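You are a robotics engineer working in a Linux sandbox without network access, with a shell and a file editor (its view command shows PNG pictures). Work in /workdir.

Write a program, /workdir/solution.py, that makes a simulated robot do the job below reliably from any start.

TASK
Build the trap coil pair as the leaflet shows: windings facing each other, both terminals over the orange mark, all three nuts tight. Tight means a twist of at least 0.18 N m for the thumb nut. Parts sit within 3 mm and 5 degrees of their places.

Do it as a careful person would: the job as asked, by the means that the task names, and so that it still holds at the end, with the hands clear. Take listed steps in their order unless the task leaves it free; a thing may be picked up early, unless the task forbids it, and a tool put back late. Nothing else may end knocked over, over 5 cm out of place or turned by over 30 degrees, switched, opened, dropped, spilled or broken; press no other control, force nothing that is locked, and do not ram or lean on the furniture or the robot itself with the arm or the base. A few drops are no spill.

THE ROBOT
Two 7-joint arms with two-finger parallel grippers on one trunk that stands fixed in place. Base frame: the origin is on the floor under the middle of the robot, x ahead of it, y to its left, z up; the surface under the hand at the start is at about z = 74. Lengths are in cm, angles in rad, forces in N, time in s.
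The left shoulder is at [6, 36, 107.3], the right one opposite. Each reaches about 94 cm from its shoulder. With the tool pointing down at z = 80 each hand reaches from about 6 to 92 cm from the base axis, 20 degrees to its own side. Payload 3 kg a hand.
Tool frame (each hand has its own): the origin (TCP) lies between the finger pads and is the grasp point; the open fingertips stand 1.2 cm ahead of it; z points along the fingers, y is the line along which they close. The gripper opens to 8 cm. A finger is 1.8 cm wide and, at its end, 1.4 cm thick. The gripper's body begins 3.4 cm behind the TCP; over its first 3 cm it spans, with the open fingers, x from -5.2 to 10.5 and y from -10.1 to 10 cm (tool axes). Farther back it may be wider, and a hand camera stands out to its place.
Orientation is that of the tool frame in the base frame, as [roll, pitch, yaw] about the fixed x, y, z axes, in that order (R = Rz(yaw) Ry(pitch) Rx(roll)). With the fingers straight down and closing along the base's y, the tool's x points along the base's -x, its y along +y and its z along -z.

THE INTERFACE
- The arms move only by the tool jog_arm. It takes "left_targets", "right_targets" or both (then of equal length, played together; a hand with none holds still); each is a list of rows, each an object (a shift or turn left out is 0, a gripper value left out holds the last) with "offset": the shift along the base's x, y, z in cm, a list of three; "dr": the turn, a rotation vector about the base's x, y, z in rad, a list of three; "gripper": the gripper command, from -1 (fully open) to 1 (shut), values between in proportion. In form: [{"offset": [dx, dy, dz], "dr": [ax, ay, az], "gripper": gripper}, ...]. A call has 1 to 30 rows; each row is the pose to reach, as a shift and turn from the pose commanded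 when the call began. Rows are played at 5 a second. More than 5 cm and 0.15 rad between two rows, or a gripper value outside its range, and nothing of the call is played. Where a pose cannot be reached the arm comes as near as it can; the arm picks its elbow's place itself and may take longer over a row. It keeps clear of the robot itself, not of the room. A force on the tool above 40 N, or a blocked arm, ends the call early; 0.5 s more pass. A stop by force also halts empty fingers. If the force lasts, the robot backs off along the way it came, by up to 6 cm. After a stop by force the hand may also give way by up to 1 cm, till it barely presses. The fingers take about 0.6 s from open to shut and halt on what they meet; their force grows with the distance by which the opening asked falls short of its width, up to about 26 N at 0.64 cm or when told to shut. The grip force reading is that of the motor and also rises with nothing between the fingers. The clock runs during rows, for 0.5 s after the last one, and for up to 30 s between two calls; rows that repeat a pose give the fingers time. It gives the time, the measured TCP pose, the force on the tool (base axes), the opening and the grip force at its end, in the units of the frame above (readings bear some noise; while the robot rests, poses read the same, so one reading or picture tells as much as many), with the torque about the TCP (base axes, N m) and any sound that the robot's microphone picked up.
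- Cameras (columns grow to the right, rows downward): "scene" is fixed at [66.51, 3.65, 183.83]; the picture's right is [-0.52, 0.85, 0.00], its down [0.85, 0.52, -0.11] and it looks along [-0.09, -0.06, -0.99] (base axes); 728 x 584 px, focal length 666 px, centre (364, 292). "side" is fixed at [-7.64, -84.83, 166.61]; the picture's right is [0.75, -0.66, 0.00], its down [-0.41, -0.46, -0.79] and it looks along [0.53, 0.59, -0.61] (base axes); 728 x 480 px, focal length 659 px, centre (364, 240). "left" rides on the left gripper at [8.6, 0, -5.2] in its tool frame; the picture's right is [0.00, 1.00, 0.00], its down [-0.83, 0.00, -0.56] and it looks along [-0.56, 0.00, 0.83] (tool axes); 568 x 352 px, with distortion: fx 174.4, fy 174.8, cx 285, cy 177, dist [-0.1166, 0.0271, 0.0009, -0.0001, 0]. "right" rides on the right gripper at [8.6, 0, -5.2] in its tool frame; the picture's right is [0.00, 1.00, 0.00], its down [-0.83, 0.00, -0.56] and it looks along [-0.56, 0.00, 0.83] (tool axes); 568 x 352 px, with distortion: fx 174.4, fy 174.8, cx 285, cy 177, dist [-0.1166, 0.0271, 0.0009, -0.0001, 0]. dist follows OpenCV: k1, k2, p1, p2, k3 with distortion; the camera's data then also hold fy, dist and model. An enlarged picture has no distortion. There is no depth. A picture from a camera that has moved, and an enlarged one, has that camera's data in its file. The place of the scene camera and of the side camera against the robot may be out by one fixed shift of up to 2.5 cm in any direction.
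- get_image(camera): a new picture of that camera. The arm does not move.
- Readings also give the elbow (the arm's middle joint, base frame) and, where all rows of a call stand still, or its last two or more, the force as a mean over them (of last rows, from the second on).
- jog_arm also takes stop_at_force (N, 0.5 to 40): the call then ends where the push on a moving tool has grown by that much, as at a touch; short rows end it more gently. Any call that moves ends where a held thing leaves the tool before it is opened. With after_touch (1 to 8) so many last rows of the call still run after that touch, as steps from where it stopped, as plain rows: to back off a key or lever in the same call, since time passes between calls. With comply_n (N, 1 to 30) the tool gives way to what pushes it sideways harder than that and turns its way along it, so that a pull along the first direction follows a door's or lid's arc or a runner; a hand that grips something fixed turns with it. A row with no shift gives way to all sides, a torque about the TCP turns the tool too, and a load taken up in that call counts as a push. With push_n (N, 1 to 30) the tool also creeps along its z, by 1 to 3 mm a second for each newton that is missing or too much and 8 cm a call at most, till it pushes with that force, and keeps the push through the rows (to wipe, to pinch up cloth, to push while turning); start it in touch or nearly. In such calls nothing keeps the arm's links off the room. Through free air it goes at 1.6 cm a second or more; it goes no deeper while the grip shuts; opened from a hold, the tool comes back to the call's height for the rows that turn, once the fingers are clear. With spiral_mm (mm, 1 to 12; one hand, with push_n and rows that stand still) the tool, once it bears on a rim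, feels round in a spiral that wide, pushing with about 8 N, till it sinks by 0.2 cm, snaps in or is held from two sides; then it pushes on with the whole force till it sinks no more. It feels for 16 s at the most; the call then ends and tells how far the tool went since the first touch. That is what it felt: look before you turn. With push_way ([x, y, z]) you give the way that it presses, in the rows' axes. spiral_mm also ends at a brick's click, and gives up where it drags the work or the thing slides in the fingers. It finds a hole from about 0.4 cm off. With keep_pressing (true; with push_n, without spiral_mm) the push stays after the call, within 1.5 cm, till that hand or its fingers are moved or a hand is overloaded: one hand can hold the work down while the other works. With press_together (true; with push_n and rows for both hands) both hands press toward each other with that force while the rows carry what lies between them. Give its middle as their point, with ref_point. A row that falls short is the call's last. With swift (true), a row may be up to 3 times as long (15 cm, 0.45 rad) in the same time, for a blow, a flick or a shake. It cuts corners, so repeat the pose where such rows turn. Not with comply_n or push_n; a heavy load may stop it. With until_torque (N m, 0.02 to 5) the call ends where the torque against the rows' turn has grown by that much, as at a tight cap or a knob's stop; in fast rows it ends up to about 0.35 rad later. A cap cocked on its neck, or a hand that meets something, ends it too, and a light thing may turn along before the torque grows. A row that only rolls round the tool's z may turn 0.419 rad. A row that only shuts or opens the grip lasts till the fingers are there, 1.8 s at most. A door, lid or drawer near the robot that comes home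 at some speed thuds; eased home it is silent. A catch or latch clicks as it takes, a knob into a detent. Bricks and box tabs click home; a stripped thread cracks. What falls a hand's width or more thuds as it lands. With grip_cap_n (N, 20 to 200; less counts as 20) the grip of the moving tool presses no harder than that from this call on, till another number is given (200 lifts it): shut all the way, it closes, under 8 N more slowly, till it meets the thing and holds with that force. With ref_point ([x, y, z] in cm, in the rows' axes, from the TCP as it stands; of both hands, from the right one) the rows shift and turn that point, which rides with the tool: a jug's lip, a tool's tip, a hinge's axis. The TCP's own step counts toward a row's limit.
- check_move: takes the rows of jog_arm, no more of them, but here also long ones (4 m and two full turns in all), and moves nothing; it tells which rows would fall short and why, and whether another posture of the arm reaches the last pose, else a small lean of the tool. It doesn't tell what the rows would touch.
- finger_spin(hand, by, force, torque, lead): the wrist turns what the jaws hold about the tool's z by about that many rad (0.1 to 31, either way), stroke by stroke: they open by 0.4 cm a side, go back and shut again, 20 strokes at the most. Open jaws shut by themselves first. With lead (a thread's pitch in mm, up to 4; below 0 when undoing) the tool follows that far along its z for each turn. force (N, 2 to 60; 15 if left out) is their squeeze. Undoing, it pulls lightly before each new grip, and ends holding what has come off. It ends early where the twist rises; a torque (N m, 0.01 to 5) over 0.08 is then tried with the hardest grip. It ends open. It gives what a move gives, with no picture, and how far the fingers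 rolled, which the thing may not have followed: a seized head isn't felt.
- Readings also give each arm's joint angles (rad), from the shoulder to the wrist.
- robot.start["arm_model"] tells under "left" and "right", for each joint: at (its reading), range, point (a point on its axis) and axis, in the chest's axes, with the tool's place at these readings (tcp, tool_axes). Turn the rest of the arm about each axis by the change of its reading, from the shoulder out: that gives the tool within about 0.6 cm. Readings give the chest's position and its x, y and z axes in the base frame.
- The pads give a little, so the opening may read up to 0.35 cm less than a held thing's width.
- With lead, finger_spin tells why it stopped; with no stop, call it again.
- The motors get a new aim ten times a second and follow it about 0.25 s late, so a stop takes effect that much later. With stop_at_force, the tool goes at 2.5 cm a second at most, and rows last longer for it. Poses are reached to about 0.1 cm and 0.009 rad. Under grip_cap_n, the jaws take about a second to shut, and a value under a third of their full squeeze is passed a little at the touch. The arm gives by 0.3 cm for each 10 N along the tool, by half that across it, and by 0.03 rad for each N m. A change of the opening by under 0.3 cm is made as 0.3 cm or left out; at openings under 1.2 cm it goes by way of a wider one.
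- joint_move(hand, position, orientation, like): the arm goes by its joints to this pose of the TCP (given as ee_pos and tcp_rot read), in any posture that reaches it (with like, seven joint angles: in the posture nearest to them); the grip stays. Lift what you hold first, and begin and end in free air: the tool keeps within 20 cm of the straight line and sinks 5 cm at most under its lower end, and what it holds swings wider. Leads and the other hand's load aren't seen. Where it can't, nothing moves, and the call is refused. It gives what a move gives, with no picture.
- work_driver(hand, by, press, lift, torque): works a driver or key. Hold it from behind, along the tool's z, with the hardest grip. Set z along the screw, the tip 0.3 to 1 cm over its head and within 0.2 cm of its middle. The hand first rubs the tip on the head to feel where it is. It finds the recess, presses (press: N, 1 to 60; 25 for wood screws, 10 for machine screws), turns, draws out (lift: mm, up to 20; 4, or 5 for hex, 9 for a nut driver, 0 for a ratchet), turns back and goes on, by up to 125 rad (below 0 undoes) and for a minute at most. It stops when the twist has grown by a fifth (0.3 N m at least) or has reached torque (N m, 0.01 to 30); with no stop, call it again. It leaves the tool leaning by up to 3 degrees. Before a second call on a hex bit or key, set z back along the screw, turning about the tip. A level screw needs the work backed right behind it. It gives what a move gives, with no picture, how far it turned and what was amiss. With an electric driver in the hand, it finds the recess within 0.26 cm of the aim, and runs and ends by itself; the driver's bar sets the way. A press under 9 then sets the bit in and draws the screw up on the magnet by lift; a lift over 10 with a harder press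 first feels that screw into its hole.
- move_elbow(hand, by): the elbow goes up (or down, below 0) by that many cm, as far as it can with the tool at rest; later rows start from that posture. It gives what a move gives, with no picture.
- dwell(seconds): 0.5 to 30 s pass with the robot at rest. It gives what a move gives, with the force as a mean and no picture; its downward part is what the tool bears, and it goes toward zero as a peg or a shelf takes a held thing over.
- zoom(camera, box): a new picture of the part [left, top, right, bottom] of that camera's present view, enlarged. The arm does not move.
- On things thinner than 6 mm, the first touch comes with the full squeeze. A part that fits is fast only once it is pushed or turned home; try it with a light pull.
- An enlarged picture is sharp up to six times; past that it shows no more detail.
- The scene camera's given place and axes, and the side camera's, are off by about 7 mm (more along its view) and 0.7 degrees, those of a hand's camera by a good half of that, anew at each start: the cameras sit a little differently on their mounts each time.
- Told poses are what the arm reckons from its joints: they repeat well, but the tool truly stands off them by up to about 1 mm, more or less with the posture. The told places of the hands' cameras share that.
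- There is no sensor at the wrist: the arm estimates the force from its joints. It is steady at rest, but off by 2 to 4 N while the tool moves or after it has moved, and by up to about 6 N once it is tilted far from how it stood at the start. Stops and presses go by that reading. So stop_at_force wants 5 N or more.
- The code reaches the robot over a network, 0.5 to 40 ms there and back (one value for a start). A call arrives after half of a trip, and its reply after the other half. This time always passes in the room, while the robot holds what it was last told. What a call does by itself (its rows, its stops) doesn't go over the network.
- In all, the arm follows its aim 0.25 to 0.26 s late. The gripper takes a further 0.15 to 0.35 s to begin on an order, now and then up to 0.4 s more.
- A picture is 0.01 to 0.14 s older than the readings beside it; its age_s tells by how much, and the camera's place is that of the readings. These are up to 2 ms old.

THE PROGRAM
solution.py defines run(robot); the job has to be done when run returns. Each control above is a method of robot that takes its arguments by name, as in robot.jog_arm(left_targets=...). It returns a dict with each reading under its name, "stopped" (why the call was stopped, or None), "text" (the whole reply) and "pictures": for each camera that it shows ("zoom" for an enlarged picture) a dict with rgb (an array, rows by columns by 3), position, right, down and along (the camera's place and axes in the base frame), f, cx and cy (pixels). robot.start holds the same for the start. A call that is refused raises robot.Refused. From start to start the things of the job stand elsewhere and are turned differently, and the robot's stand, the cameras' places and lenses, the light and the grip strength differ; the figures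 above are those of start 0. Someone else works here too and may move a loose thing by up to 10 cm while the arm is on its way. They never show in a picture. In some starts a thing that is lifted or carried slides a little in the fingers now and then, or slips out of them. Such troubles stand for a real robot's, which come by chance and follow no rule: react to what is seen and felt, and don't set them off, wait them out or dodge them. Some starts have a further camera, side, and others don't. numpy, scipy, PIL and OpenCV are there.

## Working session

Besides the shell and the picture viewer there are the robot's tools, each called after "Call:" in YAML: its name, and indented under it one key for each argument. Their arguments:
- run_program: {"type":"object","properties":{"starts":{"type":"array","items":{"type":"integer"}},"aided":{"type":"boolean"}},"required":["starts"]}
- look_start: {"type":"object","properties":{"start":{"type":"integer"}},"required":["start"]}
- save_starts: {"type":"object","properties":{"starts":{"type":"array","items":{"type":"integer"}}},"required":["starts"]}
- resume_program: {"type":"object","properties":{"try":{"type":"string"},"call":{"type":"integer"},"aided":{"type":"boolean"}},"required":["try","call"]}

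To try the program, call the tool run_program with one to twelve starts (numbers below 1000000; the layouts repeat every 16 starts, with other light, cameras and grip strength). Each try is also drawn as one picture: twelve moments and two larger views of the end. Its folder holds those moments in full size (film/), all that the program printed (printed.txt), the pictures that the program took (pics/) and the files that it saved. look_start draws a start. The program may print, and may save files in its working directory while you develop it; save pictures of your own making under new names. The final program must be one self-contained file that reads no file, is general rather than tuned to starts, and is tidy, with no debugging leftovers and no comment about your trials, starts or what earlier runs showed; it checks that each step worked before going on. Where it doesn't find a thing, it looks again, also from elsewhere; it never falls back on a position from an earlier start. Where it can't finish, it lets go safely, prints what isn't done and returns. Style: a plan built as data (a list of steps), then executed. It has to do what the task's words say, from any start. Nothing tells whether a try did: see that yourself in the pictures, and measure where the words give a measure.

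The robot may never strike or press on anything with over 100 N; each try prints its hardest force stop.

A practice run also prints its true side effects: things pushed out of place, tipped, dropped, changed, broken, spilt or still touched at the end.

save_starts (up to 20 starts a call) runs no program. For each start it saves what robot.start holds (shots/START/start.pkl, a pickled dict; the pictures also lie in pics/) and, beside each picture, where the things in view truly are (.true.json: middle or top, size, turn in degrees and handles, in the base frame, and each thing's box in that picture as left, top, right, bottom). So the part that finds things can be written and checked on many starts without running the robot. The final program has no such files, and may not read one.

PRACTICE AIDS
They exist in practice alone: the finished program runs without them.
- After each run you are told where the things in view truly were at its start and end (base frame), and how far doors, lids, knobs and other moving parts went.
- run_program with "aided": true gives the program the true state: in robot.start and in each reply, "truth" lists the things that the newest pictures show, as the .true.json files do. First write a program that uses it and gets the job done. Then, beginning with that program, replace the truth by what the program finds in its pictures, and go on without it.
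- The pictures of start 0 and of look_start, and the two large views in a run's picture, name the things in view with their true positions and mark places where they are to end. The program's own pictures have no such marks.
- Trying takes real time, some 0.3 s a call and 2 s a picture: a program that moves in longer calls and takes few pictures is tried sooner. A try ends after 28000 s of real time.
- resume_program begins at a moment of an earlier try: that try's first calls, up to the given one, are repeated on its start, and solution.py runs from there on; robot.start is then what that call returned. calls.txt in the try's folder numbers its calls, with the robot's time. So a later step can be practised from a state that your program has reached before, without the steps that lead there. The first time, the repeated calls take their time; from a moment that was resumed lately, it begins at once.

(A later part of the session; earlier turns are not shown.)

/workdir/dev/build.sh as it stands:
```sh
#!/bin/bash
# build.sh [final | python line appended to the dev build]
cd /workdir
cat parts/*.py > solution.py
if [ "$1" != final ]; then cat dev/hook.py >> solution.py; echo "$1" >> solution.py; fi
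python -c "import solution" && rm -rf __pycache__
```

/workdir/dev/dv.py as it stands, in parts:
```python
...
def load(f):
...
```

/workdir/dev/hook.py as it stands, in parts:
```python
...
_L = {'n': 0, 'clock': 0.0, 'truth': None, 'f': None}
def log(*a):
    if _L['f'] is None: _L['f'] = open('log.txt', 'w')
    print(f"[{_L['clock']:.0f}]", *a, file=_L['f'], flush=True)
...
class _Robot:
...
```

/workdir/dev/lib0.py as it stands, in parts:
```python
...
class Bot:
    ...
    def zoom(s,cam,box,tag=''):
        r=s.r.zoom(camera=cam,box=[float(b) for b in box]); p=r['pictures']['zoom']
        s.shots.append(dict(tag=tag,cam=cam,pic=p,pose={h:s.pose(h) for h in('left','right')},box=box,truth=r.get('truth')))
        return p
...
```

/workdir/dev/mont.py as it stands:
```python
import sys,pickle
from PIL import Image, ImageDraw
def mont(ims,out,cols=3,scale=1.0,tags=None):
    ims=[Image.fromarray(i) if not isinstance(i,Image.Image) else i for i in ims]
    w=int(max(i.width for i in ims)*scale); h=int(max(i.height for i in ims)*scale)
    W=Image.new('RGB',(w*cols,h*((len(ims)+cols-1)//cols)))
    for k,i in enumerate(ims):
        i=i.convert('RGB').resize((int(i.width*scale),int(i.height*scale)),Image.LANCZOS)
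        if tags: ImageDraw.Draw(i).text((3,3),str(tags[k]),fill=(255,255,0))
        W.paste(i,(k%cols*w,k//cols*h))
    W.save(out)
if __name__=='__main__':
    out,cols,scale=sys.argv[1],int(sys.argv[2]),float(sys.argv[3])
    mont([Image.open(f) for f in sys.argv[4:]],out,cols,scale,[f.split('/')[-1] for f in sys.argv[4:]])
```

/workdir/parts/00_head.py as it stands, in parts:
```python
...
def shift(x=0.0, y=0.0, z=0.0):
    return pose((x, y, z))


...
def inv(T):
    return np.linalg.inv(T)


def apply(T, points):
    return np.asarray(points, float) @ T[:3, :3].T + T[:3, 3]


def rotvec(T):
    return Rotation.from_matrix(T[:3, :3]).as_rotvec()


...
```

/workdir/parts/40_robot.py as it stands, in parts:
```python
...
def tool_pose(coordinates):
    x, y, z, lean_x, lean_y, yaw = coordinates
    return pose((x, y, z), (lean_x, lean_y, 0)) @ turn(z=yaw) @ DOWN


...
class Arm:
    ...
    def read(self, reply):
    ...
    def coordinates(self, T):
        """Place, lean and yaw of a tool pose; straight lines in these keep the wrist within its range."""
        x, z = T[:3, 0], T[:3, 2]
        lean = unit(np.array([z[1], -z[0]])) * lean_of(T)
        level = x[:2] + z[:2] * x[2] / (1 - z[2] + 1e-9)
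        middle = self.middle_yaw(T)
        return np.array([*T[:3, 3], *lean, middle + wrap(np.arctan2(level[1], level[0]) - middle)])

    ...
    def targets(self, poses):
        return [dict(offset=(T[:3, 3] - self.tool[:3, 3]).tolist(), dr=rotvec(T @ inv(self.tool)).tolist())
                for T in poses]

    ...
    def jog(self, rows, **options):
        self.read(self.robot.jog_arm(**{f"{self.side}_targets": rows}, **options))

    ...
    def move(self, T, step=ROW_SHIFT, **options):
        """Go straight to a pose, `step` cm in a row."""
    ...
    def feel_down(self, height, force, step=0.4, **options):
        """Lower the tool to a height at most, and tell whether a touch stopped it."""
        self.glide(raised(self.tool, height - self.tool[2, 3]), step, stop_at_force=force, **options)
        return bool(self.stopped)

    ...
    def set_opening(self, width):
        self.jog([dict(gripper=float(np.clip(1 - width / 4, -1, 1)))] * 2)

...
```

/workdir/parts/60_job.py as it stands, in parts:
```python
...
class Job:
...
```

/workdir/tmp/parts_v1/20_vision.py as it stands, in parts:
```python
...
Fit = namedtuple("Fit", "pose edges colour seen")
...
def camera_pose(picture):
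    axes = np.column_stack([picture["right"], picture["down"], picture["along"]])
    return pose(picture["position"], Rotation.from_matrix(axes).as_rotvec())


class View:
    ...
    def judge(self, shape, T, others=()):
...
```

View /workdir/shots/1/pics/000_scene.png

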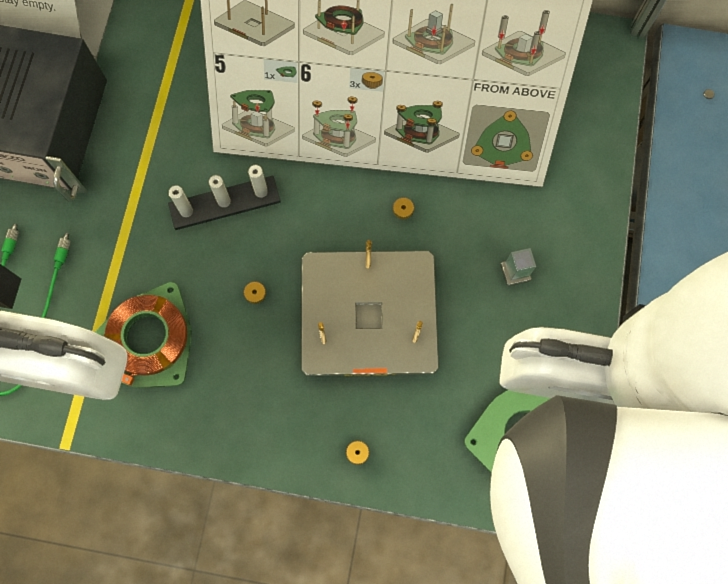

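```bash
cd /workdir/dev && cat > t11.py <<'EOF'
from dv import *
names={'lower_coil':'trap coil','upper_coil':'trap coil','cell':'science cell','spacer':'coil spacer','nut':'thumb nut'}
def truth(d):
    c=[t for t in d['truth'] if t['name']==names[d['name']] and 'centre' in t]
    if not c: return None
    t=min(c,key=lambda t:np.linalg.norm(np.array(t['centre'])-d['tool'][:3,3]))
    return apply(inv(d['tool']),t['centre']),t.get('tilt'),t.get('yaw')
for run in sys.argv[1:]:
    fs=sorted(glob.glob(f'/workdir/runs/{run}/dbg_*fit_in_hand*.pkl')); prev=None
    for f in fs:
        v,d=load(f); tr=truth(d)
        if d['fit'][0] is None: continue
        seen=inv(d['tool'])@d['fit'][0]
        if prev and prev[1]['name']==d['name'] and prev[1]['tool'][2,3]<83 and d['tool'][2,3]>83:
            old=v.judge(d['shape'],d['tool']@prev[2]); new=Fit(*d['fit'])
            print(run[4:],os.path.basename(f)[4:7],d['name'][:7].ljust(7),'true d',(tr[0]-prev[3][0]).round(2) if tr and prev[3] else None,'tilt',prev[3] and prev[3][1],tr and tr[1],'| fit d',(apply(seen,d['shape'].middle)-apply(prev[2],d['shape'].middle)).round(2),np.degrees(rotvec(seen@inv(prev[2]))).round(0),f"e0 {prev[1]['fit'][1]:.2f} old {old.edges:.2f} new {new.edges:.2f} c {new.colour:.2f}")
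        prev=(v,d,seen,tr)
EOF
python t11.py 013_start0 013_start1 013_start2 013_start7 013_start11 013_start13 012_start0 012_start2 012_start7 012_start12
```

```text
start0 032 lower_c true d [0.09 0.01 0.03] tilt 0 1 | fit d [ 0.22 -0.01  0.03] [-1. -0.  1.] e0 0.64 old 0.31 new 0.64 c 0.85
start0 043 cell    true d [-0.08 -0.05 -0.03] tilt 0 1 | fit d [ 0.04 -0.01 -0.03] [0. 2. 0.] e0 0.94 old 0.84 new 0.86 c 1.00
start0 051 spacer  true d [-0.   -0.01 -0.05] tilt 1 0 | fit d [ 0.02 -0.   -0.02] [ 0. -0. -0.] e0 0.95 old 0.97 new 0.95 c 0.95
start0 059 spacer  true d [ 0.04  0.02 -0.02] tilt 1 1 | fit d [-0.02  0.01 -0.05] [0. 0. 0.] e0 0.96 old 0.64 new 0.89 c 0.95
start0 067 spacer  true d [ 0.04  0.05 -0.04] tilt 1 1 | fit d [ 0.01  0.02 -0.03] [-0.  0.  0.] e0 0.95 old 0.67 new 0.95 c 0.92
start0 075 upper_c true d [-0.   -0.26  1.11] tilt 180 167 | fit d [-0.09 -0.04  0.78] [ 2. -4. -0.] e0 0.78 old 0.14 new 0.30 c 0.44
start0 082 upper_c true d [-0.04 -0.18  0.5 ] tilt 180 174 | fit d [ 0.08 -0.05  0.5 ] [5. 1. 0.] e0 0.75 old 0.18 new 0.76 c 0.74
start0 090 nut     true d [-0.01 -0.05  0.  ] tilt 0 0 | fit d [ 0.02  0.02 -0.04] [-0.  1. -0.] e0 0.83 old 0.71 new 0.82 c 1.00
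start0 098 nut     true d [ 0.11  0.08 -0.04] tilt 0 1 | fit d [-0.08 -0.06 -0.11] [0. 3. 0.] e0 0.88 old 0.13 new 0.81 c 1.00
start0 111 nut     true d [ 0.07 -0.09 -0.04] tilt 0 0 | fit d [-0.08 -0.04 -0.02] [0. 0. 0.] e0 0.90 old 0.35 new 0.86 c 1.00
start1 035 lower_c true d [0.06 0.02 0.01] tilt 0 0 | fit d [-0.01  0.05  0.03] [-0.  0. -0.] e0 0.57 old 0.49 new 0.54 c 0.83
start1 043 cell    true d [0.05 0.03 0.  ] tilt 1 1 | fit d [ 0.02 -0.02  0.02] [-0.  0.  0.] e0 0.86 old 0.80 new 0.86 c 0.98
start1 051 spacer  true d [-0.11  0.06  0.07] tilt 1 1 | fit d [-0.28 -0.01  0.16] [-1.  7.  0.] e0 0.90 old 0.69 new 0.93 c 0.93
start1 059 spacer  true d [ 0.03  0.11 -0.03] tilt 1 1 | fit d [0.08 0.04 0.02] [-0.  0.  0.] e0 0.95 old 0.50 new 0.89 c 0.93
start1 067 spacer  true d [-0.04  0.07 -0.  ] tilt 1 1 | fit d [-0.09  0.02  0.12] [ 0.  1. -0.] e0 0.84 old 0.87 new 0.94 c 0.95
start1 075 spacer  true d [-0.09  0.01 -0.03] tilt 0 0 | fit d [-0.13  0.01  0.08] [-1.  2.  0.] e0 0.92 old 0.82 new 0.82 c 0.93
start1 083 upper_c true d [-0.05 -0.11 -0.04] tilt 180 180 | fit d [-0.04 -0.06  0.02] [ 0. -0. -0.] e0 0.79 old 0.26 new 0.72 c 0.86
start1 091 nut     true d [ 0.05 -0.06  0.  ] tilt 0 0 | fit d [-0.03 -0.01 -0.02] [1. 1. 0.] e0 0.84 old 0.66 new 0.83 c 1.00
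start1 099 nut     true d [0.03 0.03 0.01] tilt 0 0 | fit d [-0.09 -0.    0.1 ] [ 0.  0. -0.] e0 0.78 old 0.61 new 0.79 c 1.00
start2 032 lower_c true d [0.06 0.07 0.1 ] tilt 0 3 | fit d [ 0.08 -0.05  0.1 ] [-1.  3.  1.] e0 0.68 old 0.33 new 0.61 c 0.89
start2 040 cell    true d [0.05 0.03 0.17] tilt 1 0 | fit d [-0.94  0.02  0.71] [ 0. -6.  0.] e0 0.76 old 0.21 new 0.70 c 0.88
start2 047 cell    true d [0.03 0.02 0.5 ] tilt 1 0 | fit d [-0.04 -0.01  0.59] [-1.  1.  0.] e0 0.90 old 0.37 new 0.82 c 0.94
start2 055 spacer  true d [0.05 0.06 0.01] tilt 1 1 | fit d [-0.03  0.01  0.04] [-0.  0. -0.] e0 0.92 old 0.89 new 0.92 c 0.91
start2 063 spacer  true d [-0.01  0.02 -0.03] tilt 1 1 | fit d [-0.09  0.01  0.09] [-0.  1. -0.] e0 0.94 old 0.80 new 0.90 c 0.93
start2 071 spacer  true d [-0.03 -0.06 -0.05] tilt 1 1 | fit d [-0.13 -0.02  0.04] [0. 1. 0.] e0 0.94 old 0.60 new 0.92 c 0.91
start2 079 upper_c true d [-0.02 -0.03  0.15] tilt 180 178 | fit d [-0.04 -0.01  0.17] [ 2. -0.  0.] e0 0.76 old 0.32 new 0.80 c 0.77
start2 092 nut     true d [-0.08  0.02  0.02] tilt 180 180 | fit d [ 0.08 -0.04 -0.05] [1. 2. 0.] e0 0.56 old 0.48 new 0.52 c 0.88
start7 035 lower_c true d [-0.01  0.01 -0.01] tilt 0 0 | fit d [-0.06  0.02 -0.  ] [-0.  0.  0.] e0 0.59 old 0.37 new 0.64 c 0.87
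start7 043 cell    true d [ 0.05 -0.12 -0.05] tilt 0 0 | fit d [-0.03  0.08 -0.01] [-0.  1. -0.] e0 0.86 old 0.45 new 0.84 c 0.80
start11 047 lower_c true d [-0.04 -0.03  0.05] tilt 0 0 | fit d [ 0.18 -0.07  0.07] [1. 1. 1.] e0 0.59 old 0.23 new 0.60 c 0.88
start11 055 cell    true d [ 0.08 -0.03  0.01] tilt 0 0 | fit d [0.07 0.03 0.04] [-0. -0.  1.] e0 0.91 old 0.49 new 0.85 c 0.99
start11 063 spacer  true d [ 0.02  0.02 -0.02] tilt 1 1 | fit d [-0.14  0.03  0.13] [-0.  1. -0.] e0 0.91 old 0.57 new 0.92 c 0.94
start11 071 spacer  true d [ 0.09 -0.06 -0.02] tilt 1 1 | fit d [-0.05 -0.01  0.07] [-0.  1. -0.] e0 0.94 old 0.87 new 0.98 c 0.94
start11 079 spacer  true d [ 0.03  0.01 -0.01] tilt 0 1 | fit d [ 0.11  0.01 -0.06] [ 0. -1. -0.] e0 0.85 old 0.93 new 0.94 c 0.95
start11 087 upper_c true d [-0.   -0.02  0.02] tilt 180 180 | fit d [ 0.16  0.11 -0.01] [ 0. -0.  0.] e0 0.76 old 0.30 new 0.76 c 0.84
start11 095 nut     true d [-0.03  0.01  0.06] tilt 0 1 | fit d [-0.15  0.01  0.11] [ 0.  0. -0.] e0 0.78 old 0.69 new 0.75 c 1.00
start11 103 nut     true d [ 0.07 -0.06 -0.  ] tilt 0 0 | fit d [ 0.03  0.01 -0.06] [-0.  2. -0.] e0 0.89 old 0.68 new 0.79 c 0.97
start11 111 nut     true d [ 0.07 -0.05  0.02] tilt 0 1 | fit d [ 0.2   0.03 -0.04] [-0.  1. -0.] e0 0.86 old 0.20 new 0.86 c 0.98
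start13 032 lower_c true d [ 0.04  0.01 -0.  ] tilt 0 2 | fit d [-0.02 -0.11 -0.07] [1. 2. 1.] e0 0.60 old 0.31 new 0.58 c 0.89
start13 040 cell    true d [ 0.01  0.04 -0.02] tilt 0 0 | fit d [-0.17  0.04  0.17] [ 0.  4. -0.] e0 0.86 old 0.79 new 0.82 c 1.00
start13 048 spacer  true d [-0.03 -0.   -0.01] tilt 0 0 | fit d [-0.01 -0.01  0.01] [-0.  0. -0.] e0 0.91 old 0.82 new 0.84 c 0.97
start13 056 spacer  true d [ 0.05 -0.07  0.05] tilt 1 0 | fit d [-0.06 -0.03  0.1 ] [ 0. -0.  0.] e0 0.90 old 0.63 new 0.90 c 0.92
start13 064 spacer  true d [ 0.07 -0.05 -0.  ] tilt 0 0 | fit d [ 0.09 -0.03 -0.03] [ 1. -2. -0.] e0 0.95 old 0.50 new 0.91 c 0.95
start13 077 upper_c true d None tilt None 179 | fit d [-0.06 -0.05  0.03] [-0.  0. -0.] e0 0.77 old 0.44 new 0.66 c 0.73
start13 085 nut     true d [-0.04  0.01  0.16] tilt 0 0 | fit d [-0.04 -0.01  0.11] [1. 2. 0.] e0 0.90 old 0.35 new 0.82 c 1.00
start13 103 nut     true d [-0.06  0.01 -0.01] tilt 0 1 | fit d [-0.03 -0.01 -0.03] [0. 1. 0.] e0 0.81 old 0.52 new 0.86 c 0.98
start13 111 nut     true d [ 0.1  -0.02 -0.03] tilt 1 1 | fit d [0.08 0.09 0.01] [ 0. -0. -0.] e0 0.93 old 0.23 new 0.90 c 0.61
start0 030 lower_c true d [-0.08 -0.03  0.29] tilt 0 6 | fit d [0.07 0.03 0.29] [-1.  5. -2.] e0 0.63 old 0.31 new 0.65 c 0.85
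start0 055 cell    true d [-0.02  0.04  0.05] tilt 94 0 | fit d [ 0.11 -0.04 -0.04] [ 0.  3. -0.] e0 0.83 old 0.64 new 0.86 c 0.96
start2 030 lower_c true d [-0.02 -0.07  0.07] tilt 0 3 | fit d [ 0.05 -0.03  0.12] [-1.  4.  0.] e0 0.64 old 0.37 new 0.63 c 0.87
start7 031 lower_c true d [-0.06  0.03 -0.04] tilt 0 0 | fit d [-0.02  0.06  0.02] [-0.  0.  0.] e0 0.59 old 0.43 new 0.62 c 0.84
start7 038 cell    true d [ 0.01 -0.04 -0.04] tilt 1 1 | fit d [ 0.    0.08 -0.  ] [-0. -2. -0.] e0 0.84 old 0.47 new 0.80 c 0.81
start7 045 spacer  true d [ 0.05 -0.03 -0.03] tilt 0 1 | fit d [ 0.33  0.07 -0.18] [ 0. -6.  0.] e0 0.66 old 0.74 new 0.82 c 0.96
start7 049 spacer  true d [ 0.1   0.01 -0.  ] tilt 0 1 | fit d [ 0.01 -0.03 -0.03] [ 0. -0.  0.] e0 0.84 old 0.78 new 0.83 c 0.93
start7 055 spacer  true d [-0.08 -0.02 -0.01] tilt 1 1 | fit d [ 0.17 -0.   -0.05] [ 0. -1. -0.] e0 0.85 old 0.57 new 0.84 c 0.91
start7 062 spacer  true d [-0.03 -0.05 -0.03] tilt 1 1 | fit d [-0.06  0.01  0.03] [-0.  1. -0.] e0 0.81 old 0.76 new 0.76 c 0.94
start7 069 spacer  true d [0.04 0.01 0.05] tilt 1 1 | fit d [ 0.08  0.05 -0.05] [-0. -1.  0.] e0 0.85 old 0.62 new 0.82 c 0.95
start7 073 spacer  true d [-0.07 -0.01  0.03] tilt 0 0 | fit d [-0.02 -0.02 -0.03] [ 0. -0.  0.] e0 0.86 old 0.63 new 0.82 c 0.95
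start7 077 spacer  true d [-0.02 -0.    0.03] tilt 0 1 | fit d [ 0.01  0.03 -0.02] [-0. -0. -0.] e0 0.85 old 0.82 new 0.83 c 0.94
start7 081 spacer  true d [-0.02  0.05  0.05] tilt 1 1 | fit d [ 0.08  0.02 -0.01] [ 0. -0.  0.] e0 0.81 old 0.81 new 0.83 c 0.95
start7 085 spacer  true d [ 0.07 -0.02  0.04] tilt 1 0 | fit d [-0.01 -0.03 -0.01] [-0.  0. -0.] e0 0.85 old 0.80 new 0.81 c 0.96
start12 033 lower_c true d [ 0.04 -0.04  0.08] tilt 0 3 | fit d [ 0.21 -0.01  0.01] [-1.  3. -1.] e0 0.60 old 0.38 new 0.65 c 0.88
start12 040 cell    true d [-0.07  0.01 -0.03] tilt 1 1 | fit d [-0.06 -0.06  0.04] [ 0. -0. -0.] e0 0.91 old 0.57 new 0.78 c 0.86
start12 045 cell    true d [ 0.04  0.09 -0.02] tilt 0 1 | fit d [-0.91 -0.03  1.16] [-0.  1.  1.] e0 0.59 old 0.22 new 0.71 c 1.00
start12 054 cell    true d [-0.01 -0.08  0.06] tilt 1 0 | fit d [-0.1  -0.06 -0.02] [0. 2. 0.] e0 0.93 old 0.31 new 0.78 c 0.86
start12 061 spacer  true d [-0.    0.01  0.02] tilt 0 0 | fit d [ 0.17 -0.02 -0.14] [ 0. -2.  0.] e0 0.85 old 0.90 new 0.84 c 0.96
start12 067 spacer  true d [-0.04  0.01  0.02] tilt 1 1 | fit d [-0.03 -0.    0.01] [ 0.  0. -0.] e0 0.84 old 0.88 new 0.83 c 0.96
start12 074 spacer  true d [ 0.04  0.01 -0.03] tilt 1 1 | fit d [-0.01 -0.02  0.01] [ 0.  0. -0.] e0 0.85 old 0.89 new 0.82 c 0.95
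start12 081 spacer  true d [0.05 0.01 0.03] tilt 0 0 | fit d [-0.01 -0.03  0.03] [ 0.  0. -0.] e0 0.83 old 0.82 new 0.85 c 0.94
start12 088 upper_c true d [0.03 0.04 0.04] tilt 180 180 | fit d [0.01 0.01 0.03] [0. 0. 0.] e0 0.75 old 0.66 new 0.74 c 0.86
start12 095 nut     true d [0.02 0.   0.05] tilt 0 0 | fit d [ 0.08  0.04 -0.06] [-0.  2. -0.] e0 0.82 old 0.73 new 0.77 c 1.00
start12 112 nut     true d [-0.06  0.03 -0.01] tilt 0 0 | fit d [-0.01  0.    0.01] [-0.  0. -0.] e0 0.85 old 0.81 new 0.88 c 1.00
start12 119 nut     true d [-0.05 -0.    0.06] tilt 0 1 | fit d [ 0.13 -0.05 -0.1 ] [-0.  1.  0.] e0 0.90 old 0.60 new 0.88 c 0.53
```

```bash
cd /workdir/dev && cat > t12.py <<'EOF'
from dv import *
for run in sys.argv[1:]:
    for f in sorted(glob.glob(f'/workdir/runs/{run}/dbg_*fit_in_hand*.pkl'))[:14]:
        d=pickle.load(open(f,'rb')); S=inv(d['tool'])@camera_pose(d['pic'])
        print(os.path.basename(f)[4:-4].ljust(30),S[:3,3].round(2),Rotation.from_matrix(S[:3,:3]).as_euler('xyz',degrees=True).round(2),d['pic'].get('age_s'),round(d['pic']['f']),d['pic']['cx'],d['pic']['cy'])
print({k:v for k,v in d['pic'].items() if k!='rgb'})
EOF
python t12.py 013_start11; cd ..; python dev/mont.py tmp/m.png 2 1 runs/013_start11/dbg_085_fit*.jpg runs/013_start11/dbg_087_fit*.jpg runs/013_start11/dbg_109_fit*.jpg runs/013_start11/dbg_111_fit*.jpg runs/013_start2/dbg_038_fit*.jpg runs/013_start2/dbg_040_fit*.jpg
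```

```text
040_fit_in_hand_lower_coil     [ 8.62  0.01 -5.21] [-34.14   0.09  89.94] 0.033 261 170.4 138.1
045_fit_in_hand_lower_coil     [ 8.6   0.06 -5.2 ] [-34.09   0.11  90.05] 0.044 287 176.3 97.0
047_fit_in_hand_lower_coil     [ 8.7   0.   -5.15] [-34.21  -0.03  90.01] 0.032 287 176.3 97.0
053_fit_in_hand_cell           [ 8.59  0.02 -5.2 ] [-34.16   0.1   90.02] 0.035 431 306.5 69.7
055_fit_in_hand_cell           [ 8.66  0.07 -5.17] [-34.17  -0.02  90.02] 0.042 431 306.5 69.7
061_fit_in_hand_spacer         [ 8.65  0.04 -5.2 ] [-34.13  -0.05  90.05] 0.043 472 307.3 50.0
063_fit_in_hand_spacer         [ 8.63  0.06 -5.16] [-34.11   0.05  90.02] 0.04 472 307.3 50.0
069_fit_in_hand_spacer         [ 8.63  0.06 -5.19] [-34.12   0.02  90.04] 0.024 478 307.1 46.6
071_fit_in_hand_spacer         [ 8.66  0.06 -5.18] [-34.11  -0.02  90.08] 0.034 478 307.1 46.6
077_fit_in_hand_spacer         [ 8.59  0.05 -5.18] [-34.12   0.05  90.01] 0.016 441 303.6 71.7
079_fit_in_hand_spacer         [ 8.65  0.06 -5.19] [-34.18  -0.02  90.04] 0.019 441 303.6 71.7
085_fit_in_hand_upper_coil     [ 8.6  -0.12 -5.16] [-34.19   0.1   90.03] 0.031 276 140.7 96.5
087_fit_in_hand_upper_coil     [ 8.76 -0.   -5.15] [-34.27  -0.    90.02] 0.026 276 140.7 96.5
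093_fit_in_hand_nut            [ 8.64  0.04 -5.2 ] [-34.15   0.02  90.07] 0.015 462 305.9 -5.8
{'position': array([64.  ,  3.82, 80.62]), 'right': array([ 0.965,  0.263, -0.005]), 'down': array([ 0.221, -0.799,  0.56 ]), 'along': array([ 0.143, -0.541, -0.829]), 'f': 461.7, 'cx': 305.9, 'cy': -5.8, 'age_s': 0.015}
```

View /workdir/tmp/m.png

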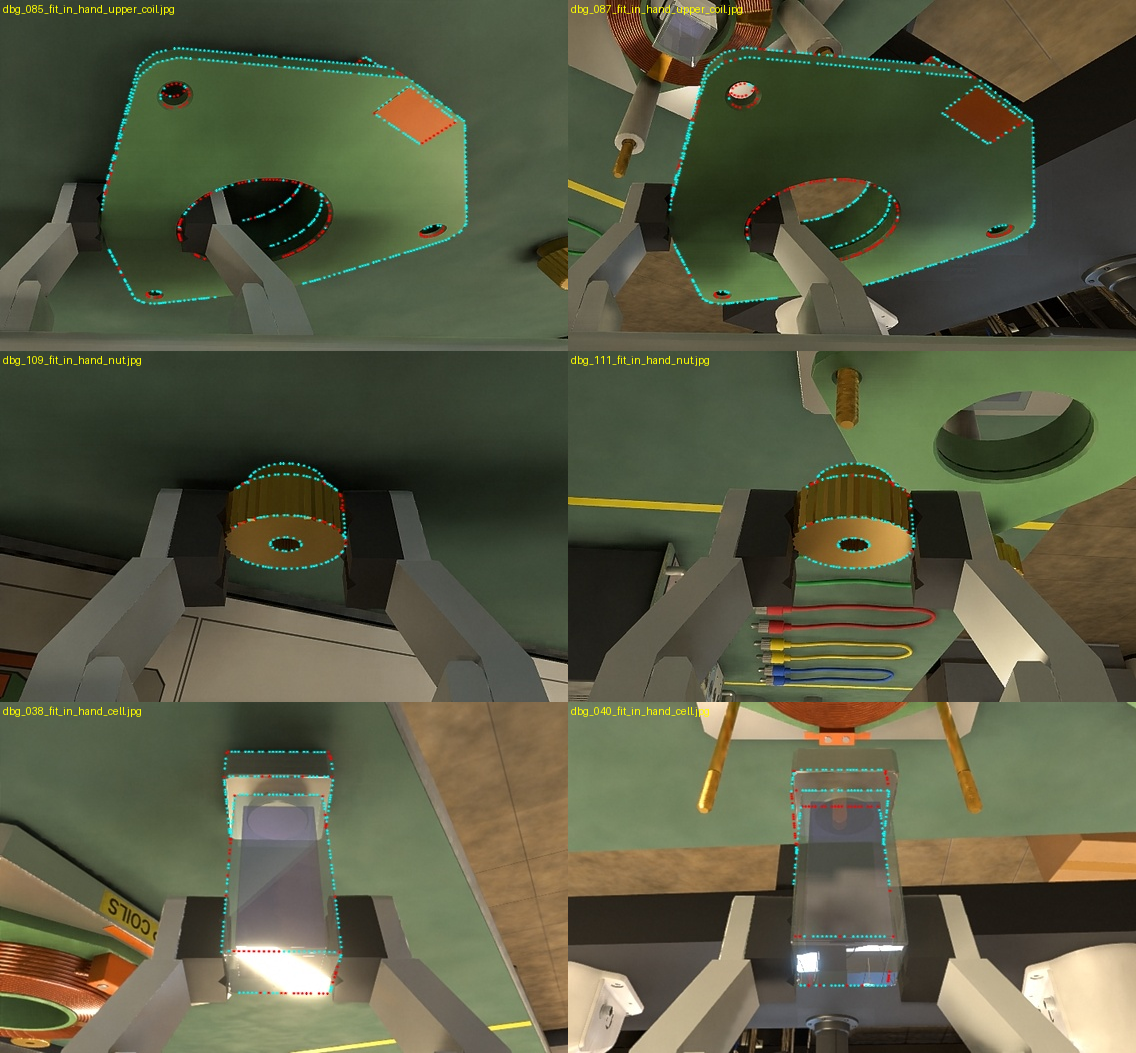

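```bash
cd /workdir && sed -n '/== put on the lower coil/,/== put on the cell/p' runs/013_start11/log.txt | cut -c1-250 | head -50; sed -n '/== put on spacer 1/,/== put on spacer 2/p' runs/013_start1/log.txt | cut -c1-250 | head -40
```

```text
[53] == put on the lower coil
[53]  fit 021_search_leaflet [86.6  -1.04 73.93] [0. 0. 1.] d[ 0.3   0.96 -0.07] r[0. 0. 1.] e0.80 c0.85 s0.59 m0.73 0.1s
[53]  fit 022_search_assembly [53.03  5.1  74.1 ] [0.  0.  5.4] d[-0.57 -0.1   0.1 ] r[0.  0.  5.4] e0.86 c0.65 s1.00 m0.68 0.3s
[53]  fit 023_search_upper_coil [ 65.48 -21.3   74.22] [   0.     0.  -107.6] d[ 0.48 -0.4   0.22] r[  -0.    -0.  -107.6] e0.89 c0.89 s1.00 m0.83 0.3s
[53]  fit 024_search_lower_coil [60.94 24.33 73.5 ] [   0.     0.  -169.9] d[ 0.14 -0.37 -0.5 ] r[  -0.    -0.  -169.9] e0.70 c0.82 s1.00 m0.63 0.5s
[53]  fit 025_search_spacer_stand [79.01 14.8  73.55] [ 0.   0.  59.2] d[-0.09  0.3  -0.45] r[ 0.   0.  -0.8] e0.88 c0.75 s1.00 m0.74 0.2s
[53]  fit 026_search_spacer [76.37 10.63 74.8 ] [ 0.   0.  59.2] d[-0.01  0.03  0.  ] r[ 0.  0. -0.] e0.98 c1.00 s0.87 m0.98 0.0s
[53]  fit 027_search_spacer [78.83 14.76 74.8 ] [ 0.   0.  59.2] d[-0.01  0.03  0.  ] r[ 0.  0. -0.] e0.98 c0.99 s0.87 m0.98 0.1s
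[53]  fit 028_search_spacer [81.29 18.88 74.8 ] [ 0.   0.  59.2] d[-0.01  0.03  0.  ] r[ 0.  0. -0.] e0.97 c0.99 s0.87 m0.97 0.1s
[53]  fit 029_search_nut [ 53.51 -15.64  74.  ] [0. 0. 0.] d[-0.09  0.16  0.  ] r[0. 0. 0.] e0.74 c0.98 s1.00 m0.73 0.1s
[53]  fit 030_search_nut [ 80.5 -12.2  74. ] [0. 0. 0.] d[-0.1 -0.   0. ] r[0. 0. 0.] e0.89 c1.00 s1.00 m0.89 0.1s
[53]  fit 031_search_nut [66.16 -4.58 74.  ] [0. 0. 0.] d[-0.04  0.12  0.  ] r[0. 0. 0.] e0.87 c0.98 s1.00 m0.87 0.1s
[53]  fit 032_search_cell [71.01  2.61 74.  ] [  0.    0.  -29.1] d[ 0.31 -0.19  0.  ] r[  0.    0.  -29.1] e0.74 c0.77 s1.00 m0.64 0.1s
[53]   veto left hand would fall short: row 7, 8, 9 (row 7: joint 2, 7 at its end (1 is at the shoulder); short by 0.9 cm and 0.681 rad; another posture of the arm reaches the last p
[53] best_move 2.0s cost 3.7 checks 26
[53] pick left lower coil [60.85 24.21 74.  ] [   0.     0.  -169.9] tool [63.56 21.84 75.95 -0.13  0.12  3.98]
[61]    l 2  [40.05, 52.01, 103.97] [3.136, 0.0, 3.14] F [0.8, 0.8, -0.1] Tz 0.02 op 4.0  
[65]  fit 033_measure_lower_coil [60.83 24.23 74.  ] [   0.     0.  -169.7] d[-0.02  0.02  0.  ] r[0.  0.  0.2] e0.67 c0.80 s1.00 m0.59 0.3s
[72]    l 15 {'stop_at_force': 12} [63.58, 21.9, 77.15] [-3.137, -0.168, -2.304] F [0.6, 0.6, 2.3] Tz -0.05 op 4.0 stopped in row 13 (left hand): the force on the tool passed its limit at 40 
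[72] TROUBLE Trouble('the left hand touched something on its way to the lower coil') pick < g < mount < act
[72] == making safe
[75] == put on the lower coil
[78]  fit 034_confirm_lower_coil [61.51 23.81 74.  ] [   0.     0.  -172.5] d[ 0.68 -0.42  0.  ] r[ 0.   0.  -2.8] e0.11 c0.10 s1.00 m0.05 0.1s
[78]  fit 035_confirm_lower_coil [61.47 23.75 74.  ] [   0.     0.  -171.9] d[ 0.64 -0.48  0.  ] r[ 0.   0.  -2.1] e0.06 c0.10 s1.00 m0.03 0.2s
[78]  fit 036_search_lower_coil [68.96 21.57 73.57] [   0.     0.  -173.9] d[ 0.06 -0.13 -0.43] r[  -0.    -0.  -173.9] e0.73 c0.83 s1.00 m0.66 0.6s
[78]   veto left hand would fall short: row 7, 8, 9 (row 7: joint 2, 7 at its end (1 is at the shoulder); short by 0.9 cm and 0.698 rad; another posture of the arm reaches the last p
[78]   veto left hand would fall short: row 7, 8, 9 (row 7: joint 2, 7 at its end (1 is at the shoulder); short by 1.0 cm and 0.646 rad; another posture of the arm reaches the last p
[78]   veto left hand would fall short: row 7, 8, 9 (row 7: joint 2, 7 at its end (1 is at the shoulder); short by 0.9 cm and 0.698 rad; another posture of the arm reaches the last p
[78]   veto left hand would fall short: row 8, 9 (row 8: joint 2, 7 at its end (1 is at the shoulder); short by 0.5 cm and 0.524 rad; another posture of the arm reaches the last pose
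[78]   veto left hand would fall short: row 8, 9 (row 8: joint 2, 7 at its end (1 is at the shoulder); short by 0.6 cm and 0.576 rad; another posture of the arm reaches the last pose
[78]   veto left hand would fall short: row 7, 8, 9 (row 7: joint 7 at its end (1 is at the shoulder); short by 0.5 cm and 0.506 rad; another posture of the arm reaches the last pose
[78]   veto left hand would fall short: row 8, 9 (row 8: joint 7 at its end (1 is at the shoulder); short by 0.5 cm and 0.297 rad; another posture of the arm reaches the last pose)
[78]   veto left hand would fall short: row 8, 9 (row 8: joint 7 at its end (1 is at the shoulder); short by 0.2 cm and 0.244 rad; another posture of the arm reaches the last pose)
[78]   veto left hand would fall short: row 8, 9 (row 8: joint 7 at its end (1 is at the shoulder); short by 0.2 cm and 0.157 rad; another posture of the arm reaches the last pose)
[78]   veto left hand would fall short: row 8, 9 (row 8: joint 7 at its end (1 is at the shoulder); short by 0.2 cm and 0.192 rad; another posture of the arm reaches the last pose)
[78]   veto left hand would fall short: row 8, 9 (row 8: joint 7 at its end (1 is at the shoulder); short by 0.1 cm and 0.122 rad; another posture of the arm reaches the last pose)
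[78] best_move 2.3s cost inf checks 71
[78] rearrange 
[78] best_move 1.8s cost 3.4 checks 86
[78] best_move 2.3s cost 3.4 checks 104
[78] best_move 2.5s cost 3.4 checks 127
[78]   veto left hand would fall short: row 8, 9 (row 8: joint 2, 7 at its end (1 is at the shoulder); short by 0.6 cm and 0.506 rad; another posture of the arm reaches the last pose
[78]   veto left hand would fall short: row 7, 8, 9 (row 7: joint 2, 7 at its end (1 is at the shoulder); short by 0.9 cm and 0.698 rad; another posture of the arm reaches the last p
[78] best_move 2.5s cost 3.5 checks 147
[78]   veto left hand would fall short: row 7, 8, 9 (row 7: joint 2, 7 at its end (1 is at the shoulder); short by 0.9 cm and 0.698 rad; another posture of the arm reaches the last p
[78]   veto left hand would fall short: row 7, 8, 9 (row 7: joint 2, 7 at its end (1 is at the shoulder); short by 1.0 cm and 0.646 rad; another posture of the arm reaches the last p
[78]   veto left hand would fall short: row 7, 8, 9 (row 7: joint 2, 7 at its end (1 is at the shoulder); short by 0.9 cm and 0.698 rad; another posture of the arm reaches the last p
[78]   veto left hand would fall short: row 8, 9 (row 8: joint 2, 7 at its end (1 is at the shoulder); short by 0.5 cm and 0.524 rad; another posture of the arm reaches the last pose
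[78]   veto left hand would fall short: row 8, 9 (row 8: joint 2, 7 at its end (1 is at the shoulder); short by 0.6 cm and 0.576 rad; another posture of the arm reaches the last pose
[78]   veto left hand would fall short: row 8, 9 (row 8: joint 7 at its end (1 is at the shoulder); short by 0.3 cm and 0.175 rad; another posture of the arm reaches the last pose)
[147] == put on spacer 1
[151] best_move 0.5s cost 2.5 checks 27
[151] pick left spacer [80.85 16.38 74.8 ] [  0.    0.  116.2] tool [80.75 16.42 80.58 -0.11 -0.33  2.81]
[155]    l 2  [39.93, 51.99, 104.0] [-3.138, 0.004, -3.142] F [-1.2, 0.4, -0.3] Tz 0.0 op 3.03  
[159]  fit 046_measure_spacer [80.82 16.44 74.8 ] [  0.    0.  116.2] d[-0.03  0.05  0.  ] r[ 0.  0. -0.] e0.94 c1.00 s0.86 m0.94 0.1s
[164]    l 10 {'stop_at_force': 12} [80.74, 16.55, 80.62] [3.14, 0.349, 2.808] F [-0.2, 0.8, 1.0] Tz -0.02 op 3.03  
[164]  fit 047_measure_spacer [80.69 16.51 74.8 ] [  0.    0.  116.2] d[-0.13  0.07  0.  ] r[ 0.  0. -0.] e0.86 c0.98 s0.85 m0.85 0.1s
[167]    l 2  [80.61, 16.59, 80.67] [-3.136, 0.354, 2.821] F [0.6, 0.7, 0.4] Tz -0.03 op 1.52  
[167]  fit 048_measure_spacer [80.95 16.43 74.8 ] [  0.    0.  116.2] d[ 0.26 -0.08  0.  ] r[ 0.  0. -0.] e0.66 c0.92 s0.76 m0.63 0.1s
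[167]  fit 049_fit_in_hand_spacer [80.74 16.42 74.85] [ -1.   -0.1 -19. ] d[-0.21 -0.    0.05] r[-1.   0.3 -0.2] e0.90 c0.96 s0.91 m0.88 0.1s
[169] insert 
[174]  fit 050_measure_assembly [71.55 -8.38 74.  ] [  0.    0.  -78.4] d[ 0.02 -0.    0.  ] r[0.  0.  0.3] e0.67 c0.77 s0.87 m0.58 0.6s
[174]  fit 051_fit_in_hand_spacer [77.41 -6.94 86.05] [ -0.4   6.9 -48.9] d[-0.23  0.18  0.03] r[ 5.2  5.3 -0.2] e0.93 c0.93 s0.91 m0.89 0.1s
[174]   grip change spacer [ 0.09  0.02 -0.01] [-0.5  7.5  0.2] img 0.085 TAKEN
[180]    l 5 {'stop_at_force': 10} [77.02, -6.35, 90.74] [-3.122, 0.475, 2.312] F [0.5, 0.6, 0.5] Tz -0.05 op 1.48  
[185]    l 15 {'stop_at_force': 7} [77.11, -6.29, 89.19] [-3.125, 0.485, 2.311] F [0.5, 1.6, 0.4] Tz -0.07 op 1.48 stopped in row 7 (left hand): the force on the tool changed by as much as w 
[186]    l 24 {'stop_at_force': 10, 'comply_n': 4} [77.08, -6.31, 89.17] [-3.131, 0.49, 2.309] F [0.2, 1.1, 1.7] Tz -0.06 op 1.48 stopped in row 5 (left hand): the force on the tool changed by as much as w 
[187]    l 24 {'stop_at_force': 10, 'comply_n': 4} [77.11, -6.34, 89.1] [-3.131, 0.492, 2.309] F [0.7, -0.1, 1.3] Tz -0.05 op 1.48 stopped in row 4 (left hand): the force on the tool changed by as much as w 
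[189]    l 23 {'stop_at_force': 12, 'comply_n': 4} [77.16, -6.44, 89.0] [-3.131, 0.492, 2.309] F [-0.1, -1.2, 1.0] Tz -0.02 op 1.48 stopped in row 5 (left hand): the force on the tool changed by as much as w 
[190]    l 23 {'stop_at_force': 12, 'comply_n': 4} [77.19, -6.47, 88.9] [-3.131, 0.492, 2.309] F [-0.2, -0.6, 2.1] Tz -0.02 op 1.48 stopped in row 5 (left hand): the force on the tool changed by as much as w 
[190] TROUBLE Trouble('the spacer does not go down') work_down < insert < g < mount < act
[190] == making safe
[192] put_down 
[201]    l 14 {'stop_at_force': 10} [58.53, 16.19, 80.83] [-3.123, 0.485, 2.108] F [0.9, -1.2, 1.2] Tz -0.05 op 1.48  
[203]    l 10 {'stop_at_force': 6} [58.58, 16.21, 79.83] [-3.124, 0.485, 2.108] F [-0.5, 2.5, 2.1] Tz -0.02 op 1.48 stopped in row 9 (left hand): the force on the tool changed by as much as w 
[203] release 
[205]    l 2  [58.58, 16.21, 79.83] [-3.122, 0.485, 2.109] F [-0.4, 2.1, 1.7] Tz -0.02 op 2.59  
[208] == put on spacer 1
[214]  fit 052_search_spacer [80.06 17.14 74.8 ] [  0.    0.  116.6] d[-0.77  0.79  0.  ] r[ 0.  0. -0.] e0.19 c0.57 s0.87 m0.14 0.1s
[214]  fit 053_search_spacer [58.89 15.36 74.  ] [0. 0. 0.] d[-0.21 -0.39  0.  ] r[0. 0. 0.] e0.99 c0.99 s1.00 m0.98 0.1s
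[214] best_move 0.9s cost 1.5 checks 41
[214] pick right spacer [58.89 15.36 74.  ] [0. 0. 0.] tool [58.88 15.31 79.8   0.17 -0.05  4.45]
[217]    r 2  [40.03, -51.95, 103.97] [-3.14, 0.002, 3.14] F [2.0, -1.3, 1.8] Tz 0.0 op 3.07  
[222]  fit 054_measure_spacer [58.88 15.43 74.  ] [0. 0. 0.] d[-0.01  0.07  0.  ] r[0. 0. 0.] e0.99 c0.98 s1.00 m0.98 0.0s
[228]    r 11 {'stop_at_force': 12} [58.87, 15.38, 79.75] [3.141, 0.18, -1.834] F [1.5, 2.5, 3.8] Tz 0.1 op 3.07  
[228]  fit 055_measure_spacer [58.83 15.44 74.  ] [0. 0. 0.] d[-0.05  0.01  0.  ] r[0. 0. 0.] e0.98 c0.95 s1.00 m0.95 0.1s
[231]    r 2  [58.81, 15.42, 79.81] [-3.14, 0.177, -1.833] F [1.9, 0.1, 1.1] Tz 0.06 op 1.52  
[231]  fit 056_measure_spacer [58.84 15.59 74.  ] [0. 0. 0.] d[0.01 0.16 0.  ] r[0. 0. 0.] e0.89 c0.88 s0.90 m0.82 0.1s
[231]  fit 057_fit_in_hand_spacer [58.82 15.48 74.02] [-0.4  0.6 75. ] d[-0.02 -0.11  0.02] r[-0.7 -0.2 -0. ] e0.95 c0.89 s0.90 m0.88 0.1s
[233] insert 
```

```bash
cd /workdir && cat > dev/exp2.py <<'EOF'
def run(robot):
    robot = _Robot(robot); job = Job(robot); _L['job'] = job
    L, R = job.arms; cam = job.cameras[L]
    def trace(tag, n=3):
        log(tag, 'jog', L.coordinates(L.tool))
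        for k in range(n):
            r = robot.zoom(camera='left', box=[200, 100, 400, 224]); p = r['pictures']['zoom']
            log('   zoom', r.get('clock'), r.get('left_ee_pos'), r.get('left_tcp_rot'), 'cam', L.coordinates(camera_pose(p) @ inv(cam.seat)))
        for k in range(3):
            r = robot.dwell(seconds=0.5); log('   dwell', r['clock'], r['left_ee_pos'], r['left_tcp_rot'])
        L.read(r)
    np.set_printoptions(precision=3)
    log(cam.seat)
    L.move(tool_pose((55, 25, 95, 0, 0, 2.5))); trace('a')
    L.move(tool_pose((70, 5, 90, 0.1, -0.2, 3.5)), step=2.5); trace('b')
    L.feel_down(86, 10, step=1.0); trace('c')
    L.set_opening(2); trace('d')
    L.jog(L.targets([shift(.15, .1) @ L.tool] * 2)); trace('e')
    L.move(shift(-5, 5) @ L.tool, step=2.5); trace('f')
    for k in range(4):
        L.jog([{}]); log('still', L.coordinates(L.tool))
    r = robot.zoom(camera='left', box=[200, 100, 400, 224]); log(r.keys(), r['text'])
EOF
dev/build.sh "$(cat dev/exp2.py)"
```

```text
(no output)
```

Call:
run_program:
  starts: [7]
  aided: true

```text
start 7: the program ran to its end; ended at 34 s after 47 calls; force stops 0; side effects: none; picture: runs/015_start7/film.png
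truly, at the start (base frame, cm): coil base middle [65.1, -3.6, 79.2], turned -104.0 degrees; trap coil middle [58.9, 18.5, 74.9], turned 122.0 degrees; science cell middle [47.3, 3.0, 76.8], turned 35.0 degrees; trap coil middle [62.2, -23.2, 74.9], turned 82.0 degrees; coil spacer middle [74.0, 22.6, 77.9], turned -71.0 degrees; coil spacer middle [75.5, 18.0, 77.9], turned -71.0 degrees; coil spacer middle [77.1, 13.5, 77.9], turned -71.0 degrees; thumb nut middle [45.6, -10.4, 74.7], turned -145.0 degrees; thumb nut middle [74.2, -20.9, 74.7], turned -147.0 degrees; thumb nut middle [78.8, -10.4, 74.7], turned 87.0 degrees; green plug middle [63.1, 35.2, 74.6], turned -90.0 degrees; spacer stand middle [75.5, 18.0, 75.1], turned -71.0 degrees; green plug middle [63.1, 41.8, 74.6], turned -90.0 degrees; green patch lead middle [52.1, 38.5, 74.3]; red plug middle [63.1, 49.2, 74.6], turned -90.0 degrees
truly, at the end (base frame, cm): coil base middle [65.1, -3.6, 79.2], turned -104.0 degrees; trap coil middle [58.9, 18.5, 74.9], turned 122.0 degrees; science cell middle [47.3, 3.0, 76.8], turned 35.0 degrees; trap coil middle [62.2, -23.2, 74.9], turned 82.0 degrees; coil spacer middle [74.0, 22.6, 77.9], turned -71.0 degrees; coil spacer middle [75.5, 18.0, 77.9], turned -71.0 degrees; coil spacer middle [77.1, 13.5, 77.9], turned -71.0 degrees; thumb nut middle [45.6, -10.4, 74.7], turned -145.0 degrees; thumb nut middle [74.2, -20.9, 74.7], turned -147.0 degrees; thumb nut middle [78.8, -10.4, 74.7], turned 87.0 degrees; spacer stand middle [75.5, 18.0, 75.1], turned -71.0 degrees; green plug middle [63.1, 35.2, 74.6], turned -90.0 degrees; coil leaflet middle [93.9, -6.0, 87.3], turned -83.0 degrees; green patch lead middle [52.1, 38.5, 74.3]; green plug middle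 [63.1, 41.8, 74.6], turned -90.0 degrees; red plug middle [63.1, 49.2, 74.6], turned -90.0 degrees
```

```bash
cd /workdir && cut -c1-220 runs/015_start7/log.txt
```

```text
[0] [[ 0.    -0.827 -0.562  8.59 ]
 [ 1.     0.001 -0.001  0.036]
 [ 0.001 -0.562  0.827 -5.19 ]
 [ 0.     0.     0.     1.   ]]
[2] a jog [54.99  24.97  95.03   0.004 -0.001  2.499]
[2]    zoom None None None cam [54.946 25.013 95.014  0.003 -0.002  2.499]
[2]    zoom None None None cam [54.946 25.015 95.004  0.003 -0.001  2.5  ]
[2]    zoom None None None cam [54.947 25.025 95.003  0.003 -0.001  2.5  ]
[3]    dwell 3.3 [55.0, 24.98, 95.03] [3.138, -0.002, 2.499]
[4]    dwell 4.3 [55.0, 24.98, 95.03] [3.138, -0.002, 2.499]
[5]    dwell 5.4 [55.0, 24.98, 95.03] [3.138, -0.002, 2.499]
[9] b jog [70.     5.03  89.97   0.097 -0.204  3.498]
[9]    zoom None None None cam [70.028  5.017 89.991  0.096 -0.205  3.498]
[9]    zoom None None None cam [70.047  5.019 89.979  0.096 -0.204  3.498]
[9]    zoom None None None cam [70.046  5.029 89.966  0.096 -0.204  3.498]
[10]    dwell 9.9 [70.03, 5.06, 89.94] [3.122, 0.225, -2.787]
[11]    dwell 10.9 [70.03, 5.05, 89.94] [3.122, 0.225, -2.787]
[12]    dwell 12.0 [70.03, 5.06, 89.94] [3.122, 0.225, -2.787]
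[14]    l 7 {'stop_at_force': 10} [70.01, 5.05, 86.0] [3.122, 0.225, -2.787] F [-0.3, -0.6, 0.7] Tz 0.05 op 7.99  
[14] c jog [70.01   5.05  86.     0.097 -0.204  3.498]
[14]    zoom None None None cam [69.995  5.032 86.009  0.096 -0.204  3.499]
[14]    zoom None None None cam [69.985  5.032 86.009  0.096 -0.204  3.499]
[14]    zoom None None None cam [69.985  5.032 86.009  0.096 -0.204  3.499]
[16]    dwell 15.6 [70.01, 5.05, 86.02] [3.122, 0.225, -2.787]
[17]    dwell 16.6 [70.01, 5.05, 86.01] [3.122, 0.225, -2.787]
[18]    dwell 17.6 [70.01, 5.05, 86.01] [3.122, 0.225, -2.787]
[19]    l 2  [70.01, 5.05, 86.01] [3.122, 0.225, -2.787] F [-0.2, -0.6, 0.8] Tz 0.06 op 2.05  
[19] d jog [70.01   5.05  86.01   0.097 -0.204  3.498]
[19]    zoom None None None cam [69.995  5.032 86.018  0.096 -0.204  3.499]
[19]    zoom None None None cam [69.995  5.032 86.018  0.096 -0.204  3.499]
[19]    zoom None None None cam [69.995  5.032 86.018  0.096 -0.204  3.499]
[20]    dwell 20.1 [70.01, 5.05, 86.01] [3.122, 0.225, -2.787]
[21]    dwell 21.1 [70.01, 5.05, 86.01] [3.122, 0.225, -2.787]
[22]    dwell 22.1 [70.01, 5.05, 86.01] [3.122, 0.225, -2.787]
[23] e jog [70.14   5.15  86.01   0.097 -0.204  3.498]
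[23]    zoom None None None cam [70.145  5.163 86.019  0.096 -0.204  3.499]
[23]    zoom None None None cam [70.145  5.163 86.019  0.096 -0.204  3.499]
[23]    zoom None None None cam [70.145  5.163 86.019  0.096 -0.204  3.499]
[24]    dwell 24.2 [70.14, 5.15, 86.02] [3.122, 0.225, -2.787]
[25]    dwell 25.2 [70.13, 5.15, 86.02] [3.122, 0.225, -2.787]
[26]    dwell 26.3 [70.13, 5.15, 86.02] [3.122, 0.225, -2.787]
[28] f jog [65.2   10.15  86.02   0.095 -0.205  3.498]
[28]    zoom None None None cam [65.177 10.119 86.011  0.096 -0.205  3.499]
[28]    zoom None None None cam [65.177 10.119 86.01   0.096 -0.205  3.499]
[28]    zoom None None None cam [65.177 10.12  86.01   0.096 -0.205  3.499]
[29]    dwell 29.1 [65.19, 10.13, 86.0] [3.123, 0.225, -2.787]
[30]    dwell 30.1 [65.19, 10.13, 86.01] [3.123, 0.225, -2.787]
[31]    dwell 31.2 [65.19, 10.13, 86.01] [3.123, 0.225, -2.787]
[32] still [65.19  10.13  86.01   0.096 -0.204  3.498]
[33] still [65.19  10.13  86.01   0.096 -0.204  3.498]
[33] still [65.19  10.13  86.01   0.096 -0.204  3.498]
[34] still [65.19  10.13  86.01   0.096 -0.204  3.498]
[34] dict_keys(['stopped', 'text', '2.65 times; it has an f, cx and cy of its own', 'truth', 'pictures']) 2.65 times; it has an f, cx and cy of its own
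```

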